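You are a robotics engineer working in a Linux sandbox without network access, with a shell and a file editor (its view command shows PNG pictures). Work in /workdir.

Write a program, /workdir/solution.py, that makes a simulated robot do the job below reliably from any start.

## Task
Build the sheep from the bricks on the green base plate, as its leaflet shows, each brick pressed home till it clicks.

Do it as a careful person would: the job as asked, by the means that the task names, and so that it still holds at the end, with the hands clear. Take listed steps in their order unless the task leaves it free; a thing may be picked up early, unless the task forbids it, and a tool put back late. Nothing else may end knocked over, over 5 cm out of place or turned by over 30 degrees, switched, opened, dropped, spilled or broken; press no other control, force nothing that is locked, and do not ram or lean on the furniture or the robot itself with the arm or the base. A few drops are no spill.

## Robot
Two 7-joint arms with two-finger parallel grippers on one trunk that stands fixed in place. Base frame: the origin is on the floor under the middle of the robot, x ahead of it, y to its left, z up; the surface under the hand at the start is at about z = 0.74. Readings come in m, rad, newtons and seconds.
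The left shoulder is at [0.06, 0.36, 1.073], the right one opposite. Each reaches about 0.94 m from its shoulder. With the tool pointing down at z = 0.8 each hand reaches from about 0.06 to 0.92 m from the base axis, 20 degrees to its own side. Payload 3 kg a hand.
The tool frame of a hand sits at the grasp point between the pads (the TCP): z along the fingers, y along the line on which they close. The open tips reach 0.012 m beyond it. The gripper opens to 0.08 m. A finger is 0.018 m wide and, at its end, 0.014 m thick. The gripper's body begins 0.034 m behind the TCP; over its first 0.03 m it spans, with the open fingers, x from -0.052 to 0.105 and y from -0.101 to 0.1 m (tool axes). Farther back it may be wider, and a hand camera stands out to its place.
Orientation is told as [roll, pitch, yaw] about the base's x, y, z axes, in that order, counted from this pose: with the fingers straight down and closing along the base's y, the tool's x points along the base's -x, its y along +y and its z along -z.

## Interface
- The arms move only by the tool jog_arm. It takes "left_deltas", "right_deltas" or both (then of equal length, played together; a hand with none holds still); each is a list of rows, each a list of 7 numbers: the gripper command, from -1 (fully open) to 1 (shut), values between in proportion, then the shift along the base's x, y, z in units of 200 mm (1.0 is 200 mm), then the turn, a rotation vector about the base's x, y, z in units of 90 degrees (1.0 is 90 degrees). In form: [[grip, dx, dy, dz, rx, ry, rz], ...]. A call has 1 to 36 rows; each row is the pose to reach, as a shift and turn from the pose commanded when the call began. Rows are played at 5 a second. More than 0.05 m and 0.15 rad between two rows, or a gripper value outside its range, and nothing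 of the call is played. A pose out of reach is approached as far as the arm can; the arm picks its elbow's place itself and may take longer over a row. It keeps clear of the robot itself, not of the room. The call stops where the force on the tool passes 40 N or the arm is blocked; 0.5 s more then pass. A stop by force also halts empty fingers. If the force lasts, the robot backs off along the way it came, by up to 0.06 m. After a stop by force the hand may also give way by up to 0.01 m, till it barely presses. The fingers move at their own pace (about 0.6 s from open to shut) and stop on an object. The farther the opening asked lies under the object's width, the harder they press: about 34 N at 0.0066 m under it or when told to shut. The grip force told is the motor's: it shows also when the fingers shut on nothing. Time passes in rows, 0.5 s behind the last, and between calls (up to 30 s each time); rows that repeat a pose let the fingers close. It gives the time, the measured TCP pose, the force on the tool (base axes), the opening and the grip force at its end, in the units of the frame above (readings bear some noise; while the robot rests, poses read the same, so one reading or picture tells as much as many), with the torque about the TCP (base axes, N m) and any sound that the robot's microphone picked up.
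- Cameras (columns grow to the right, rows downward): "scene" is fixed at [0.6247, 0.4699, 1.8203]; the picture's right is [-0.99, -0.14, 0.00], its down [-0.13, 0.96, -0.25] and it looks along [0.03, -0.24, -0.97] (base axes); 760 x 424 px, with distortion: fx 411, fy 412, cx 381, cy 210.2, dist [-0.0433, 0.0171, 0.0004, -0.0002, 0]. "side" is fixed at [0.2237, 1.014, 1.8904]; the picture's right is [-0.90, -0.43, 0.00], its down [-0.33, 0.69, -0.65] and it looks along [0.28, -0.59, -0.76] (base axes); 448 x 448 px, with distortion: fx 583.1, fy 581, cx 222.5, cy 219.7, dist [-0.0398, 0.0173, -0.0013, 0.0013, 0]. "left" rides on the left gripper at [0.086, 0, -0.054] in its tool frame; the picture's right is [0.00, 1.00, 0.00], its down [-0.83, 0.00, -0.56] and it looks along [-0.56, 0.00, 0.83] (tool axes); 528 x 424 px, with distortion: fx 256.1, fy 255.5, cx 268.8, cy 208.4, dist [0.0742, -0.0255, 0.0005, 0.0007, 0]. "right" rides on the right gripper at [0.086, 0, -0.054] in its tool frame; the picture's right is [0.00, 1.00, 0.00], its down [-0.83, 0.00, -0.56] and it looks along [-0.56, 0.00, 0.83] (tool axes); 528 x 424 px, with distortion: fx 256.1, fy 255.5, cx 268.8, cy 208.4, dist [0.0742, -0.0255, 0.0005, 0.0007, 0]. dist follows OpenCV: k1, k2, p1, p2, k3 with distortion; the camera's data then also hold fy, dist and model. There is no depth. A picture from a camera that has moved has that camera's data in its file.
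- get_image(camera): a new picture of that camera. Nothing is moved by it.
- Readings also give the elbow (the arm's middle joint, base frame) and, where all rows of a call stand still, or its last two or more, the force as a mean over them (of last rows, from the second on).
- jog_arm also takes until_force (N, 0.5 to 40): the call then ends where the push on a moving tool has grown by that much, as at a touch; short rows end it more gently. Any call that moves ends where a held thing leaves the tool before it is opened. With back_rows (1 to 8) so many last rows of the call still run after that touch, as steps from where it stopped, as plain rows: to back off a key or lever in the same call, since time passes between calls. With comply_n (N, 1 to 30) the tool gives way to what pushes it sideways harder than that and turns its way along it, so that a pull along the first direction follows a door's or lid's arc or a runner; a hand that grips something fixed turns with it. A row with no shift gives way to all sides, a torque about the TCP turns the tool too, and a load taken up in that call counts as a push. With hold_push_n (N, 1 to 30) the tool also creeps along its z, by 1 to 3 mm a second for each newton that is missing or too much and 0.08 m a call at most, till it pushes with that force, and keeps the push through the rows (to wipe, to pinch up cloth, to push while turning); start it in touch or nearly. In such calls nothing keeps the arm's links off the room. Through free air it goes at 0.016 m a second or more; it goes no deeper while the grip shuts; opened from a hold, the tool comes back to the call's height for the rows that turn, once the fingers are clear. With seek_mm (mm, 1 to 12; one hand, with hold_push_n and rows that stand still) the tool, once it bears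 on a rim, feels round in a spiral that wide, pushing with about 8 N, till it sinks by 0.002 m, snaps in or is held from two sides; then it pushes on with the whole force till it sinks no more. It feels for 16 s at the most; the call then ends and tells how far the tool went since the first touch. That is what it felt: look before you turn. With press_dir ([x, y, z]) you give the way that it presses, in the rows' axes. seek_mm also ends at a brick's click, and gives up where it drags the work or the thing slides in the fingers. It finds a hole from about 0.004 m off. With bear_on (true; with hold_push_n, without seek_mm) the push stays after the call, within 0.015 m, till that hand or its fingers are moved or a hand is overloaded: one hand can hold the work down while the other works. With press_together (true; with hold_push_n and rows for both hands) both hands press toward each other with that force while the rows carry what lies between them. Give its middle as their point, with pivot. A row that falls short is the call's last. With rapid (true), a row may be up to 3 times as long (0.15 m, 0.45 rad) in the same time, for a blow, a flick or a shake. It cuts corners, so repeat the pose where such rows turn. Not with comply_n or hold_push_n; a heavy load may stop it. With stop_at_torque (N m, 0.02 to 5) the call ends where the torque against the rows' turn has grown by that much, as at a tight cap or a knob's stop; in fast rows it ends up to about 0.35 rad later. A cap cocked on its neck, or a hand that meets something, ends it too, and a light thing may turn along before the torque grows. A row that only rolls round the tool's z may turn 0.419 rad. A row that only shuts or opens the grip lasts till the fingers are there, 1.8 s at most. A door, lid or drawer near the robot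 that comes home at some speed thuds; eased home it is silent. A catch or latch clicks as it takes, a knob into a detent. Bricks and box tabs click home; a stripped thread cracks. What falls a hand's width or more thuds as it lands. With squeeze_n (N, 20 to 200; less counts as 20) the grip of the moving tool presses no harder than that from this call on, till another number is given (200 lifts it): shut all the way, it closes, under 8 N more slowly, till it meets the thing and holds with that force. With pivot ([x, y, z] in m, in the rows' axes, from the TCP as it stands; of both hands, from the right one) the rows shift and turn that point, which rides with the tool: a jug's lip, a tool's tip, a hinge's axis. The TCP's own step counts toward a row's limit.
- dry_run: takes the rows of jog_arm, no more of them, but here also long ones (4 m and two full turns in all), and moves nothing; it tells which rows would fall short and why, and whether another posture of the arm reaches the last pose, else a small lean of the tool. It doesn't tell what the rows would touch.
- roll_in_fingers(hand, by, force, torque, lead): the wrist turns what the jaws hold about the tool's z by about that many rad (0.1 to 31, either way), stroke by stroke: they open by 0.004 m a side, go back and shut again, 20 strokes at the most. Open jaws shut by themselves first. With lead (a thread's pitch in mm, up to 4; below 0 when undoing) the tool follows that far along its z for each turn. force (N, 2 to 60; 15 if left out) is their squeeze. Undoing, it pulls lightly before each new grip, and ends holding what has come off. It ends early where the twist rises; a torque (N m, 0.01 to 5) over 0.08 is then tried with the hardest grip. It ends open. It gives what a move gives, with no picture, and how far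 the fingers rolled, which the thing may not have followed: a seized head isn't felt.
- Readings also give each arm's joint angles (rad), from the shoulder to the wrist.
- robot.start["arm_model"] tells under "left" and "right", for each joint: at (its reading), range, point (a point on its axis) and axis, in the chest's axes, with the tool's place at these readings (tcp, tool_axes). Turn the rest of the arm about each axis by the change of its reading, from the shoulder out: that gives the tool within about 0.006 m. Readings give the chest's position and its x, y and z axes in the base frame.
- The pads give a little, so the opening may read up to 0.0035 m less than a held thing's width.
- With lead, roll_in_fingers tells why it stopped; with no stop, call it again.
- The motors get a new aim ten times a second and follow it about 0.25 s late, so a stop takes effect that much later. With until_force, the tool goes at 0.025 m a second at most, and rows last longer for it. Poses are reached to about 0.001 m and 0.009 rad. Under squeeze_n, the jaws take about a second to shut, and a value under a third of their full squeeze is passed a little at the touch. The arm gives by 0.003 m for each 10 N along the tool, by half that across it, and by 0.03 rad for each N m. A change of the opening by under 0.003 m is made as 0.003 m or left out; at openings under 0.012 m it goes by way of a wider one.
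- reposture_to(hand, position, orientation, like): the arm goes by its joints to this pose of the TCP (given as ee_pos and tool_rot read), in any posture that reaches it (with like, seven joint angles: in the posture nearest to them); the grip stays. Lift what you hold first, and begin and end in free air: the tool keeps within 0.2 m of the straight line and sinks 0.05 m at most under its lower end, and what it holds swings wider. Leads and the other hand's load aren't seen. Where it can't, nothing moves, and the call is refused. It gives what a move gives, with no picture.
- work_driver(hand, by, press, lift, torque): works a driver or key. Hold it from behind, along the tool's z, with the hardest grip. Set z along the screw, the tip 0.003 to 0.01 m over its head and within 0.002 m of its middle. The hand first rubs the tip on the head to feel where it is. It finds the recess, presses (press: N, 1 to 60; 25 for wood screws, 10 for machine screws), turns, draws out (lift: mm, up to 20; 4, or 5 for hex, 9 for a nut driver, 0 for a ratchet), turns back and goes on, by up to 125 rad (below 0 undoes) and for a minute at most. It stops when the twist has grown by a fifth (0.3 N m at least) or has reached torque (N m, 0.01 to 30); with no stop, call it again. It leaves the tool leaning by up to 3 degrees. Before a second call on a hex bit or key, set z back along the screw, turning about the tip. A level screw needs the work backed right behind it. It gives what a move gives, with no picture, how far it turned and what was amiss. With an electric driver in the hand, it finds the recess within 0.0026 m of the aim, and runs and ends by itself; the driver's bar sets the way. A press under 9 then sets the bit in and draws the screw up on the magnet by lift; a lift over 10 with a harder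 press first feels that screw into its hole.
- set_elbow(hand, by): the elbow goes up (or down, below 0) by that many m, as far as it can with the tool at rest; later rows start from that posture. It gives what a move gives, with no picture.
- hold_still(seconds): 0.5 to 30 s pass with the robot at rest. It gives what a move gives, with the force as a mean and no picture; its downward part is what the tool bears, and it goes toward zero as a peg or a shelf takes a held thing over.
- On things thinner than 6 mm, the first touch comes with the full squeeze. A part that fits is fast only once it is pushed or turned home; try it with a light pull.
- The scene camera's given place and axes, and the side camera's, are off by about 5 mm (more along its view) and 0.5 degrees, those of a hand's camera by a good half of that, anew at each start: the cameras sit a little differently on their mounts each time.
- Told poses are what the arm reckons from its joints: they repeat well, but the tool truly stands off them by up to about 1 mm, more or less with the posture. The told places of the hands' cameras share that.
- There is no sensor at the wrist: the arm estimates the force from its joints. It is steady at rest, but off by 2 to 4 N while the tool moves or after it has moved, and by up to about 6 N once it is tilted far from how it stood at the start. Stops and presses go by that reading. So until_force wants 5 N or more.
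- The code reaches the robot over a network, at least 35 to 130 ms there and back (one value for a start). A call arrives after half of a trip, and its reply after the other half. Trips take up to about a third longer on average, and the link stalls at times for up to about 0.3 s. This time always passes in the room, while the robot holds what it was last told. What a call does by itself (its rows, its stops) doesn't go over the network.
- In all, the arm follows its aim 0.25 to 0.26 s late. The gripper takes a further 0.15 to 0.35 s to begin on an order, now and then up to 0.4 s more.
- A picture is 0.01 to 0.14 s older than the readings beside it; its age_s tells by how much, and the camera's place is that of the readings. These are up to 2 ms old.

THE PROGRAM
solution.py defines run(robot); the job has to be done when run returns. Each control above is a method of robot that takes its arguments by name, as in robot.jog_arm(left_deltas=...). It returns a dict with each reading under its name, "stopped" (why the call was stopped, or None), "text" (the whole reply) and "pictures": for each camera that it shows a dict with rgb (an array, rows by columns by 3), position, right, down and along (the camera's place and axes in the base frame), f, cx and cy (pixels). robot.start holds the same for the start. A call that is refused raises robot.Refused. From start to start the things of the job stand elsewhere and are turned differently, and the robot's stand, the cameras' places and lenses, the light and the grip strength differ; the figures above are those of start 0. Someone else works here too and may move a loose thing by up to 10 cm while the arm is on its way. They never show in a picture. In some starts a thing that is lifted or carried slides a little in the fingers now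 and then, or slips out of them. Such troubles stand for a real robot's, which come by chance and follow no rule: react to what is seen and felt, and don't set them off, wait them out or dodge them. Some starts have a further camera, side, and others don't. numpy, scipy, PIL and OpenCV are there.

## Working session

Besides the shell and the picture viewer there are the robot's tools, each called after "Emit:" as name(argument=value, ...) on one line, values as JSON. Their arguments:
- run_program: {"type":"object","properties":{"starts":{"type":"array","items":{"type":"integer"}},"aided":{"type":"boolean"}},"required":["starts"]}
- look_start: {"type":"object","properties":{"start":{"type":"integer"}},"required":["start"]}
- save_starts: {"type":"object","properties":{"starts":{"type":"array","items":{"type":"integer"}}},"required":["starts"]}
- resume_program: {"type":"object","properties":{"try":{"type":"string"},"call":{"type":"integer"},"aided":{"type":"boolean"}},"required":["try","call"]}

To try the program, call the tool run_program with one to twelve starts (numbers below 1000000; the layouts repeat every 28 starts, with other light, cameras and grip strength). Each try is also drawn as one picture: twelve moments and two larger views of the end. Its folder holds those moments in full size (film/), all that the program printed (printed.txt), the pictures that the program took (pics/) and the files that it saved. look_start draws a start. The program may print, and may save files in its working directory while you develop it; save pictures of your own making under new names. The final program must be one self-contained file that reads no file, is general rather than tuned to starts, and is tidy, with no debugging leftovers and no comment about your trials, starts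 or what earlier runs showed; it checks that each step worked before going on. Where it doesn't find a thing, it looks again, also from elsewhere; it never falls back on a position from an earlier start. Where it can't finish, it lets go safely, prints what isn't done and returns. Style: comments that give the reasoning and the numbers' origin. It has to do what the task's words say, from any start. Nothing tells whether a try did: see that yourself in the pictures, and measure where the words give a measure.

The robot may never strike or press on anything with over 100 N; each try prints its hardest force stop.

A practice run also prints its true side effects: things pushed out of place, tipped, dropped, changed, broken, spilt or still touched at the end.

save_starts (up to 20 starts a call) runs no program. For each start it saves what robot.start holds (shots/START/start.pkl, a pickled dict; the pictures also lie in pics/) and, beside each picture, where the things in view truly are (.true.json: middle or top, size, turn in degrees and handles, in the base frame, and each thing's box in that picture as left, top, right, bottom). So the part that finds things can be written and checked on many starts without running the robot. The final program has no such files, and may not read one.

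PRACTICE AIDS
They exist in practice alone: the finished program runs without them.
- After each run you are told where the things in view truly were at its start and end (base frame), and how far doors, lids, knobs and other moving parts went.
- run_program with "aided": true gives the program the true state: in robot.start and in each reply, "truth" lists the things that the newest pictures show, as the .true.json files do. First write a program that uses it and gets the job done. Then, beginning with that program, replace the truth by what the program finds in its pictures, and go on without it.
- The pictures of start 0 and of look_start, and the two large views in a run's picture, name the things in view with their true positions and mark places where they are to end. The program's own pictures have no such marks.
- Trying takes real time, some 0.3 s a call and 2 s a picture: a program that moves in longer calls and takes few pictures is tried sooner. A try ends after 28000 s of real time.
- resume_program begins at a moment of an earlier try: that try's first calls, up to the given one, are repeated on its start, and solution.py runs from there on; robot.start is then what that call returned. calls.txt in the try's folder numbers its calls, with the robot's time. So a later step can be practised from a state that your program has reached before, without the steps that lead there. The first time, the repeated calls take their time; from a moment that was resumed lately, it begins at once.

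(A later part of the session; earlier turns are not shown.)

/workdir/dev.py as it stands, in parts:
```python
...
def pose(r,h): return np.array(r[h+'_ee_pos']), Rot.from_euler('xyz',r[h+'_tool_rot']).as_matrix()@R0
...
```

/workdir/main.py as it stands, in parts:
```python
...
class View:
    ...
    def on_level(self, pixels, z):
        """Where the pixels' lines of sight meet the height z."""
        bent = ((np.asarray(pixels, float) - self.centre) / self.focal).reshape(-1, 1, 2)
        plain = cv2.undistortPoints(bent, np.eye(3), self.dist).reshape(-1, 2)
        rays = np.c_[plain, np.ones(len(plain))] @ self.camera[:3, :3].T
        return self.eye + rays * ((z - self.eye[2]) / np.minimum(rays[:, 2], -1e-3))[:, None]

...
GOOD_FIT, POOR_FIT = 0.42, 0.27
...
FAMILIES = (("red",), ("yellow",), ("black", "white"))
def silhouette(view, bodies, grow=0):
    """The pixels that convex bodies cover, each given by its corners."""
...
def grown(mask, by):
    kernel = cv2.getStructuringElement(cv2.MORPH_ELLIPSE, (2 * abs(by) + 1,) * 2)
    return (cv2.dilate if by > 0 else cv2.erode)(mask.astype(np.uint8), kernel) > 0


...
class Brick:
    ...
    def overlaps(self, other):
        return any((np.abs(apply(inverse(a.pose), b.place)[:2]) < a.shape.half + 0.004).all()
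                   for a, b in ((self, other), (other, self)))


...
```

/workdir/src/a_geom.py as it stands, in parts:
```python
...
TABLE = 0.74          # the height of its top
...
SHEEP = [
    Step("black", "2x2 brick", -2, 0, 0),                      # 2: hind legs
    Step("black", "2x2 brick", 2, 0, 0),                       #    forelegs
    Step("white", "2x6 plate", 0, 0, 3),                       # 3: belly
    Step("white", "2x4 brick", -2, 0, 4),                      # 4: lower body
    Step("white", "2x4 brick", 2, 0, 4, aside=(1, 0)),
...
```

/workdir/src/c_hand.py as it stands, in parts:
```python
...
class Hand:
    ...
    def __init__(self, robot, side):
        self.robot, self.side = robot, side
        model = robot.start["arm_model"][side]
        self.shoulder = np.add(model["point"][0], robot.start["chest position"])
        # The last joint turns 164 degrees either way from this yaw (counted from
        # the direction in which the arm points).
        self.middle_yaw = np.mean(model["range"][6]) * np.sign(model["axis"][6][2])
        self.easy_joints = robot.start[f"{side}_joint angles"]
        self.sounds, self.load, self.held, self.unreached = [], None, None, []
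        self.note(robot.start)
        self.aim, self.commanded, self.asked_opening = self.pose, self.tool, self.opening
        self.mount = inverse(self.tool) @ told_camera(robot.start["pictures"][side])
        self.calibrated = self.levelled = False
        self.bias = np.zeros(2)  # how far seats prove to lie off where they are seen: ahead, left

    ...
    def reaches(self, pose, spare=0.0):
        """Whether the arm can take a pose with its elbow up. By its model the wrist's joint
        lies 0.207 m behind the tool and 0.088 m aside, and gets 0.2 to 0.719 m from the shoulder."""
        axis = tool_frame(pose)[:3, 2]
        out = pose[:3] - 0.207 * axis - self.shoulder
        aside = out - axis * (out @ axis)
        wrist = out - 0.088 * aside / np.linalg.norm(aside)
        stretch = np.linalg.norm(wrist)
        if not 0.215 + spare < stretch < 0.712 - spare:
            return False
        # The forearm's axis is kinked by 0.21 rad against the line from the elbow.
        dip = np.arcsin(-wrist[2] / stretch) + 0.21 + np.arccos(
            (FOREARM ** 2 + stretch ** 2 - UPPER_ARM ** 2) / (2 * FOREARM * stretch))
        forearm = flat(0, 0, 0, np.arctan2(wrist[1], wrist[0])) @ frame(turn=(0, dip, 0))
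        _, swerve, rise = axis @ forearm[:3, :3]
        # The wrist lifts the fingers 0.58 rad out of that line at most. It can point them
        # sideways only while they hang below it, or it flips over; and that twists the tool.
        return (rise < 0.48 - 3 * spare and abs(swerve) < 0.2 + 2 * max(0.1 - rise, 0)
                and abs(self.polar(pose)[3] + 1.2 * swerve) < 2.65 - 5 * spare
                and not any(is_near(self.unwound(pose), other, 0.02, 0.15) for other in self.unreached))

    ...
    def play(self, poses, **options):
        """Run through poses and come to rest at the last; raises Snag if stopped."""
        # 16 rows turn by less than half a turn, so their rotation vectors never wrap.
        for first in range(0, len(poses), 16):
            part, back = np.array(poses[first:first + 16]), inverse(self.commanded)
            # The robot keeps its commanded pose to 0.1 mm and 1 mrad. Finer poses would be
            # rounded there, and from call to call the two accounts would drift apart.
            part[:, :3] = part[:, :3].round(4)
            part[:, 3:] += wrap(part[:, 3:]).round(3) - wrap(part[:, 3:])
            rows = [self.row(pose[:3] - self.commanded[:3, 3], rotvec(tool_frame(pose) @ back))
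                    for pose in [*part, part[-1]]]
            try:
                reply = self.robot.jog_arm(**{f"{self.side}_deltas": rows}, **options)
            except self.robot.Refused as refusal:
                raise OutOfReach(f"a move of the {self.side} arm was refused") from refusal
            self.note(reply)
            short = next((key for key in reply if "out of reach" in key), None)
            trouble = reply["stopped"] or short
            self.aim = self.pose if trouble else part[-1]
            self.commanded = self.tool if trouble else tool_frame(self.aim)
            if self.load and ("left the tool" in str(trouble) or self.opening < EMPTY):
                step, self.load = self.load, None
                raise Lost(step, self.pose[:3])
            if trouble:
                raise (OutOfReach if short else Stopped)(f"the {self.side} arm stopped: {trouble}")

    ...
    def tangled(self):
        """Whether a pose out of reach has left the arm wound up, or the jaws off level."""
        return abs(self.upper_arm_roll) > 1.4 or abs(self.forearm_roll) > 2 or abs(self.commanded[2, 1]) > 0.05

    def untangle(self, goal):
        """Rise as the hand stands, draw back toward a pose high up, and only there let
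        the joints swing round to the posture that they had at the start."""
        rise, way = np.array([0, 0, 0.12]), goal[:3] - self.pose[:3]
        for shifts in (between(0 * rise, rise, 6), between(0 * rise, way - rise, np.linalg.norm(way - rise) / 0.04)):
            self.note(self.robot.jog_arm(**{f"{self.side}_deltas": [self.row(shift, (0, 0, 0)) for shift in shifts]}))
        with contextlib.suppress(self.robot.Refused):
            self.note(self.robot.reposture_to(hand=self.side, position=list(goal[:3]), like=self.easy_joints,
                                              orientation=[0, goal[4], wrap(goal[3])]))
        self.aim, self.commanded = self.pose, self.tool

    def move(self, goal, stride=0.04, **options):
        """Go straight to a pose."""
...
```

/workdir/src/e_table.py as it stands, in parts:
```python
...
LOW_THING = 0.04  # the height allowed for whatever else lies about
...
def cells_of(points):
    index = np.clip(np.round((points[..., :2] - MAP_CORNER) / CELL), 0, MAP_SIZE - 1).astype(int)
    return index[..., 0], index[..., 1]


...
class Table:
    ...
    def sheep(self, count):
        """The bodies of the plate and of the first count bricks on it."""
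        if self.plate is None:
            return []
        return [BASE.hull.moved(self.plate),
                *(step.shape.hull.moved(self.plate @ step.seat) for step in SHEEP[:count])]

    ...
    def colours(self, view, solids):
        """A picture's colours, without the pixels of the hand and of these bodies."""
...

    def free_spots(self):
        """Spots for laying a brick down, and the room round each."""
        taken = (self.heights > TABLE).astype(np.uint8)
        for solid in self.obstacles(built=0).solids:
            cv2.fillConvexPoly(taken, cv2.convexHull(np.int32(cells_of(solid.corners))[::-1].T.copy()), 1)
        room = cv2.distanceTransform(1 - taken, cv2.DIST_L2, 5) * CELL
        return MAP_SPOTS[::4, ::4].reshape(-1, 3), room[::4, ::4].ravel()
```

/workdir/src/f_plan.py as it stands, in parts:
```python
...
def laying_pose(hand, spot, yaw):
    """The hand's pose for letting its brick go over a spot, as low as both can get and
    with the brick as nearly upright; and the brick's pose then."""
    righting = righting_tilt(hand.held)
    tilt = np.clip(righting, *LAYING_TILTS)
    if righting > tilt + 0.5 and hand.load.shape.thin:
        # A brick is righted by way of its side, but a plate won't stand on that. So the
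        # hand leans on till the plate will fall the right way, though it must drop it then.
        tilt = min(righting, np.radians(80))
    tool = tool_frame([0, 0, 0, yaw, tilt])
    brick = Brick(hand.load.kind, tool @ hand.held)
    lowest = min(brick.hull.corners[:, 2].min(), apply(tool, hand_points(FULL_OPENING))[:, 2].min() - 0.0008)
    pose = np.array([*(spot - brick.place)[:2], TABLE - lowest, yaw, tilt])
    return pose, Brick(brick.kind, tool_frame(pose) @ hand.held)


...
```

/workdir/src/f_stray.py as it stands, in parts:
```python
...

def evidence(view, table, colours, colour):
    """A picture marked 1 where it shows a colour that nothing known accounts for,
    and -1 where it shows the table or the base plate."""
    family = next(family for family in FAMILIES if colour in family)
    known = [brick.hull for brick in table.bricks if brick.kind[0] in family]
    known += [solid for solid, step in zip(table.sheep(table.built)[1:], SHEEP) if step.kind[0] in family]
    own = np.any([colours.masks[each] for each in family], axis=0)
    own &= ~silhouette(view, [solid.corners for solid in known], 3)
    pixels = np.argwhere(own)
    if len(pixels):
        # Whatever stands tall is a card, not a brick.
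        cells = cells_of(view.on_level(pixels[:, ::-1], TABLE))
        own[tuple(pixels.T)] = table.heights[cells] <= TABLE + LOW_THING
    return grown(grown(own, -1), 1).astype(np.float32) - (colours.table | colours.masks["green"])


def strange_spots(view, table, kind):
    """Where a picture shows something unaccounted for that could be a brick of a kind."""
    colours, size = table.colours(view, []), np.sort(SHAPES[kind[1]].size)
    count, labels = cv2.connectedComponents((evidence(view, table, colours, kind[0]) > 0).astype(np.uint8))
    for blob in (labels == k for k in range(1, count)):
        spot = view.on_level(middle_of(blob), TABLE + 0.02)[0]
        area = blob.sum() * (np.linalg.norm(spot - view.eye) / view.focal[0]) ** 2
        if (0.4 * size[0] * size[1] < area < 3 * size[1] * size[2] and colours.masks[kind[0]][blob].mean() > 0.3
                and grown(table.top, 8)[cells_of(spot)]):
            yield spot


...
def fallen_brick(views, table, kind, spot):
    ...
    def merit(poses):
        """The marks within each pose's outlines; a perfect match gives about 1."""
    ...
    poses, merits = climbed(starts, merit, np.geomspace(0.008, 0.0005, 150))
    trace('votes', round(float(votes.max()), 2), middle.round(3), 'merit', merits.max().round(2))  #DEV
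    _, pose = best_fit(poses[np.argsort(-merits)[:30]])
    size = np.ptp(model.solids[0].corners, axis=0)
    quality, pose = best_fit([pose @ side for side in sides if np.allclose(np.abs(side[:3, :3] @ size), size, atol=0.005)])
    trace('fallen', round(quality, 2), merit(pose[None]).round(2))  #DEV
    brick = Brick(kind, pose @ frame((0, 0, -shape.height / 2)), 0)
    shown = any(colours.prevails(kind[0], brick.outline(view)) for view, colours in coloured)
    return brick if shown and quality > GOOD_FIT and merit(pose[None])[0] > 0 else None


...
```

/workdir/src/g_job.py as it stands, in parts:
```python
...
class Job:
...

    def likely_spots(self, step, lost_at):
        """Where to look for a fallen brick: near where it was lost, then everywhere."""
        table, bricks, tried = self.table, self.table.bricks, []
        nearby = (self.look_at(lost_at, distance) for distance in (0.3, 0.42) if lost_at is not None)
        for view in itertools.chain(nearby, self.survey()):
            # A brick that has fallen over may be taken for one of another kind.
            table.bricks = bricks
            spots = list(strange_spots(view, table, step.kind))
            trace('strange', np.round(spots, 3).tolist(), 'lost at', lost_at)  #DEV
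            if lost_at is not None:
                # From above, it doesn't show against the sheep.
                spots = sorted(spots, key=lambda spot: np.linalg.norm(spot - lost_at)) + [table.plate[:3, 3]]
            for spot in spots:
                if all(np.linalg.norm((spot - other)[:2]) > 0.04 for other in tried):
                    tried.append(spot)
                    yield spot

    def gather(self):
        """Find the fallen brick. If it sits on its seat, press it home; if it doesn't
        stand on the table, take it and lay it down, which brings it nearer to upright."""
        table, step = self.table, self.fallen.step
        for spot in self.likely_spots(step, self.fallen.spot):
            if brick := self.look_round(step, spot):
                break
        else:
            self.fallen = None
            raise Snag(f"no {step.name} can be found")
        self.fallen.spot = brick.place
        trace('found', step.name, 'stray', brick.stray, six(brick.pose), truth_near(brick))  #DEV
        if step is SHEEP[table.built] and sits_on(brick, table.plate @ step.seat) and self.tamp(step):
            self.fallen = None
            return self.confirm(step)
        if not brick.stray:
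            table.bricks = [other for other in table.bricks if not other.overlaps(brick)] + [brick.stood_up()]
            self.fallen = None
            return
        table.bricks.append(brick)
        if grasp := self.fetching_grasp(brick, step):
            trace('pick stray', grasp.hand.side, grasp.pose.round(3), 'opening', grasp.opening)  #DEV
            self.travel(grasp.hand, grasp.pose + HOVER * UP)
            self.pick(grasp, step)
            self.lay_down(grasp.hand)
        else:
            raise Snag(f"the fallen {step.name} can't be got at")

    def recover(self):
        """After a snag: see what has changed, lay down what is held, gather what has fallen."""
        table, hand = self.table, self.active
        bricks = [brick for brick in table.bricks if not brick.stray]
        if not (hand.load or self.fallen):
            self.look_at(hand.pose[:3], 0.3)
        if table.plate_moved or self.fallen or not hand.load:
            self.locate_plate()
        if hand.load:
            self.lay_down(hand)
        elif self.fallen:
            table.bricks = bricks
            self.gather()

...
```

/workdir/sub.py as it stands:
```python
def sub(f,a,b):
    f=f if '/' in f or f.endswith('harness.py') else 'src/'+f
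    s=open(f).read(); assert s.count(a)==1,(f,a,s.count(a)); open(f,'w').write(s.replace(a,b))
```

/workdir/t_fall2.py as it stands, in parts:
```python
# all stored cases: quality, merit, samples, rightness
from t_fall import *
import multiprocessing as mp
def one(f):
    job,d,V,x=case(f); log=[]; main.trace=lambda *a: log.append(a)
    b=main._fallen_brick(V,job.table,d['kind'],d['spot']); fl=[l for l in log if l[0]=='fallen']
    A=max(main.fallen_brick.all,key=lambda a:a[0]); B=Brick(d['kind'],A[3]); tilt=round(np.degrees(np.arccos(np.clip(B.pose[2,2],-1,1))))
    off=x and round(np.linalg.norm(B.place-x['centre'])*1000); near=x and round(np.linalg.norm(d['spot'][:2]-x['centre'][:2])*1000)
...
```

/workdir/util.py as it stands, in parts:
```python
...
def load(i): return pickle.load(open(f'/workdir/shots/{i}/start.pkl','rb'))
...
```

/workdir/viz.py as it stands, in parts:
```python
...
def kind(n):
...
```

View /workdir/pics/a.png

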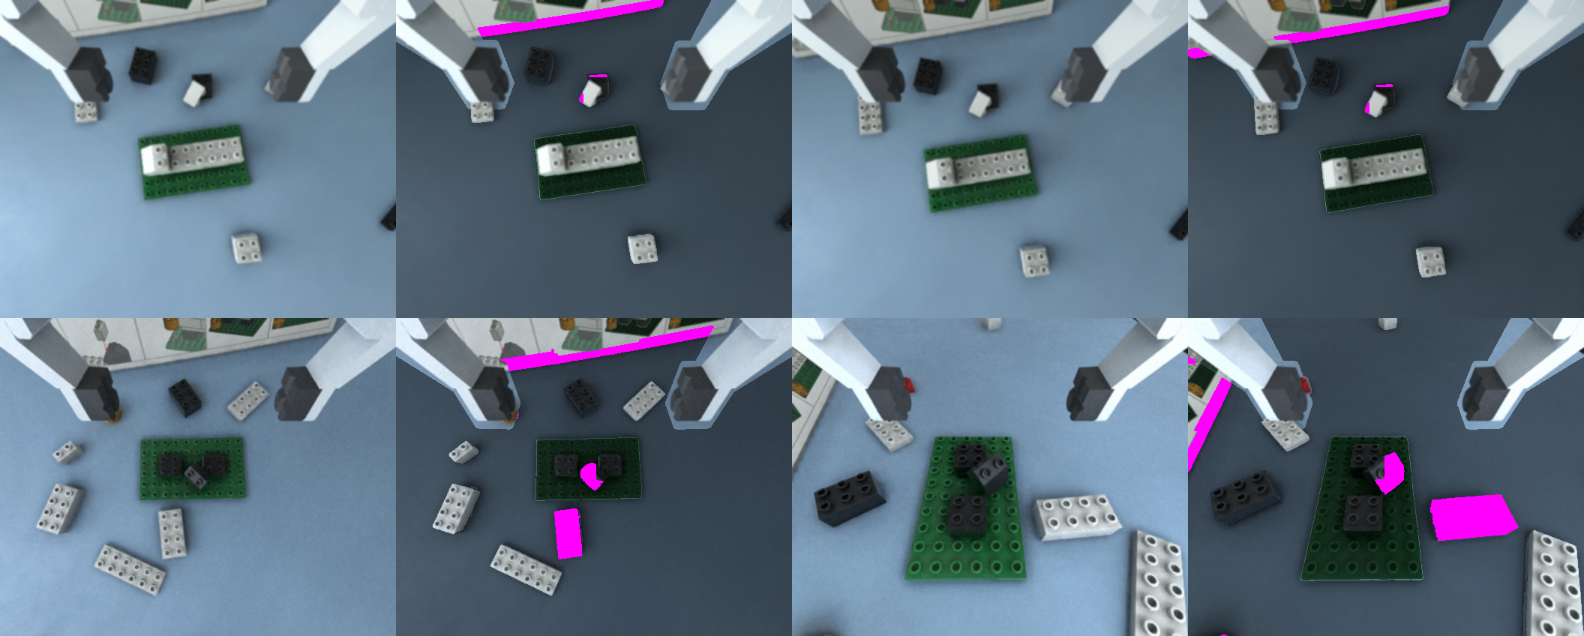

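```bash
cd /workdir && cat > e1.py <<'E'
from sub import sub
import re
s=open('src/f_stray.py').read()
a=s.index('def evidence('); b=s.index('def strange_spots')
s=s[:a]+'''def evidence(view, table, colours, colour):
    """A picture marked up to 1 where it shows a colour that nothing known accounts for,
    and -1 where it shows the table or the base plate."""
    family = next(family for family in FAMILIES if colour in family)
    things = [(brick.kind[0], brick.hull) for brick in table.bricks]
    things += zip((step.kind[0] for step in SHEEP), table.sheep(table.built)[1:])
    covered = {each: silhouette(view, [solid.corners for its, solid in things if its == each], 3) for each in family}
    unknown = ~np.any(list(covered.values()), axis=0)
    # Glare and shade mix black and white up, so either may stand for the other a little.
    marks = 0.5 * (colours.masks[colour] & ~covered[colour]) + 0.5 * unknown * np.any(
        [colours.masks[each] for each in family], axis=0)
    pixels = np.argwhere(marks)
    if len(pixels):
        # Whatever stands tall is a card, not a brick; so is the 25 mm strip at its foot.
        cells = cells_of(view.on_level(pixels[:, ::-1], TABLE))
        marks[tuple(pixels.T)] *= ~grown(table.heights > TABLE + LOW_THING, 5)[cells]
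    return (marks * grown(grown(marks > 0, -1), 1) - (colours.table | colours.masks["green"])).astype(np.float32)


'''+s[b:]
open('src/f_stray.py','w').write(s)
sub('f_stray.py','''    return brick if shown and quality > GOOD_FIT and merit(pose[None])[0] > 0 else None''','''    # Plain walls have few edges to show; outlines that match well make up for that.
    match = merit(pose[None])[0]
    return brick if shown and match > 0.1 and quality + 0.1 * match > GOOD_FIT + 0.04 else None''')
sub('f_plan.py','''    if righting > tilt + 0.5 and hand.load.shape.thin:
        # A brick is righted by way of its side, but a plate won't stand on that. So the
        # hand leans on till the plate will fall the right way, though it must drop it then.
        tilt = min(righting, np.radians(80))''','''    if righting > tilt + 0.5 and (righting < np.radians(130) or hand.load.shape.thin):
        # The hand leans on till the brick will fall upright, though it must then drop it a
        # little. One that is too far over for that goes onto its side, if it can stand so.
        tilt = min(righting - 0.5, np.radians(80))''')
sub('c_hand.py','''        if not 0.215 + spare < stretch < 0.712 - spare:
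            return False''','''        # Swung in by more than 1.1 rad, the elbow comes too near the trunk.
        inward = -np.sign(self.shoulder[1]) * np.arctan2(wrist[1], wrist[0])
        if inward > 1.1 or not 0.215 + spare < stretch < 0.712 - spare:
            return False''')
sub('c_hand.py','''            self.aim = self.pose if trouble else part[-1]
''','''            self.stuck |= bool(short)
            self.aim = self.pose if trouble else part[-1]
''')
sub('c_hand.py','''        self.calibrated = self.levelled = False
''','''        self.calibrated = self.levelled = self.stuck = False
''')
sub('c_hand.py','''        """Whether a pose out of reach has left the arm wound up, or the jaws off level."""
        return abs(self.upper_arm_roll) > 1.4 or abs(self.forearm_roll) > 2 or abs(self.commanded[2, 1]) > 0.05''','''        """Whether the arm has fallen short of a pose, is wound up, or has its jaws off level."""
        return (self.stuck or abs(self.upper_arm_roll) > 1.4 or abs(self.forearm_roll) > 2
                or abs(self.commanded[2, 1]) > 0.05)''')
sub('c_hand.py','''        self.aim, self.commanded = self.pose, self.tool

    def move(''','''        self.aim, self.commanded, self.stuck = self.pose, self.tool, False

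    def move(''')
sub('e_table.py','''    def free_spots(self):''','''    def forget_surplus(self, before, missing):
        """Keep no more bricks of a kind than should stand about, those known before first.
        The missing one has fallen, and may have been taken for one of another kind."""
        wanted, kept = [step.kind for step in SHEEP[self.built:]], []
        wanted.remove(missing.kind)
        for brick in sorted(self.bricks, key=lambda brick: not any(
                old.kind == brick.kind and old.overlaps(brick) for old in before)):
            if brick.kind in wanted and not brick.stray:
                wanted.remove(brick.kind)
                kept.append(brick)
        self.bricks = kept

    def free_spots(self):''')
sub('g_job.py','''    def likely_spots(self, step, lost_at):
        """Where to look for a fallen brick: near where it was lost, then everywhere."""
        table, bricks, tried = self.table, self.table.bricks, []''','''    def likely_spots(self, step, lost_at, before):
        """Where to look for a fallen brick: near where it was lost, then everywhere."""
        table, tried = self.table, []''')
sub('g_job.py','''            # A brick that has fallen over may be taken for one of another kind.
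            table.bricks = bricks
''','''            table.forget_surplus(before, step)
''')
sub('g_job.py','''    def gather(self):
        """Find the fallen brick.''','''    def gather(self, before):
        """Find the fallen brick among those known before.''')
sub('g_job.py','''self.likely_spots(step, self.fallen.spot):''','''self.likely_spots(step, self.fallen.spot, before):''')
sub('g_job.py','''        bricks = [brick for brick in table.bricks if not brick.stray]
''','''        before = table.bricks = [brick for brick in table.bricks if not brick.stray]
''')
sub('g_job.py','''            table.bricks = bricks
            self.gather()''','''            self.gather(before)''')
E
python e1.py && ./build.sh && grep -n "def gather" -A4 src/g_job.py && cat > t_fall3.py <<'E'
import pickle
R=pickle.load(open('falls.pkl','rb'))
good=[r for r in R if r['off'] is not None and r['off']<=4 and abs(r['tilt']-r['true'])<12]
bad=[r for r in R if r not in good]
print(len(good),'good; rejected/weakest:')
for r in [r for r in good if not r['acc']]+sorted(good,key=lambda r:r['merit'])[:3]+sorted(good,key=lambda r:r['q']+.1*r['merit'])[:3]: print(*r.values())
print('bad at right spot')
for r in bad:
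    if r['near'] is not None and r['near']<80: print(*r.values())
print('bad elsewhere',len(bad))
for r in [r for r in bad if r['acc']]+sorted([r for r in bad if r['merit']>.1],key=lambda r:-r['q']-.1*r['merit'])[:5]: print(*r.values())
E
(time OMP_NUM_THREADS=1 timeout 570 python t_fall2.py '02[78]*/fall') 2>&1 | tail -3; python t_fall3.py
```

```text
474:    def gather(self, before):
475-        """Find the fallen brick among those known before. If it sits on its seat, press it home; if it doesn't
476-        stand on the table, take it and lay it down, which brings it nearer to upright."""
477-        table, step = self.table, self.fallen.step
478-        for spot in self.likely_spots(step, self.fallen.spot, before):
real	2m39.387s
user	5m12.282s
sys	0m2.527s
93 good; rejected/weakest:
027_start45/fall055.pkl white 2x4 brick True 653 0.65 0.19 0 12 0 0 48
027_start46/fall108.pkl white 2x4 plate True 949 0.77 0.27 1 26 0 0 29
028_start51/fall076.pkl black 2x3 brick True 525 0.62 0.28 1 20 0 0 41
028_start49/fall193.pkl white 2x4 brick True 137 0.38 0.9 0 1 90 90 16
028_start49/fall132.pkl white 2x4 brick True 190 0.41 0.9 0 1 90 90 16
028_start49/fall171.pkl white 2x4 brick True 183 0.41 0.9 0 30 91 90 16
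bad at right spot
028_start49/fall050.pkl black 1x4 plate True 356 0.61 0.8 4 5 174 0 1
028_start49/fall164.pkl white 2x4 brick False 8 0.66 -0.0 196 31 67 0 220
028_start49/fall186.pkl white 2x4 brick False 12 0.88 0.0 175 32 70 0 201
028_start49/fall213.pkl white 2x4 brick False 10 0.38 -0.01 159 32 87 0 197
028_start49/fall241.pkl white 2x4 brick False 1 0.99 0.0 175 31 80 0 140
bad elsewhere 66
028_start49/fall050.pkl black 1x4 plate True 356 0.61 0.8 4 5 174 0 1
028_start49/fall050.pkl black 1x4 plate True 356 0.61 0.8 4 5 174 0 1
028_start49/fall338.pkl white 1x2 brick False 8 0.33 0.32 855 728 68 109 148
028_start49/fall374.pkl white 1x2 brick False 15 0.33 0.17 335 342 93 109 79
028_start49/fall386.pkl white 1x2 brick False 4 0.32 0.13 229 344 69 109 137
027_start45/fall050.pkl white 2x4 brick False -128 0.22 0.94 372 295 175 0 12
```

```bash
cd /workdir && cat build.sh && wc src/*.py
```

```text
#!/bin/bash
cd /workdir; cat src/*.py harness.py > main.py
if [ "$1" = final ]; then cat src/*.py | grep -v '#DEV$' > solution.py; else cp main.py solution.py; fi
if [ "$1" = prep ]; then echo "ONLY_PREPARE = True" >> solution.py; fi
   315   1821  14002 src/a_geom.py
   228   1428  11136 src/b_view.py
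   241   1439  11896 src/c_hand.py
   227   1573  12321 src/d_find.py
   142    884   7793 src/e_table.py
   262   2044  15336 src/f_plan.py
   137   1031   7995 src/f_stray.py
   560   3032  27583 src/g_job.py
  2112  13252 108062 total
```

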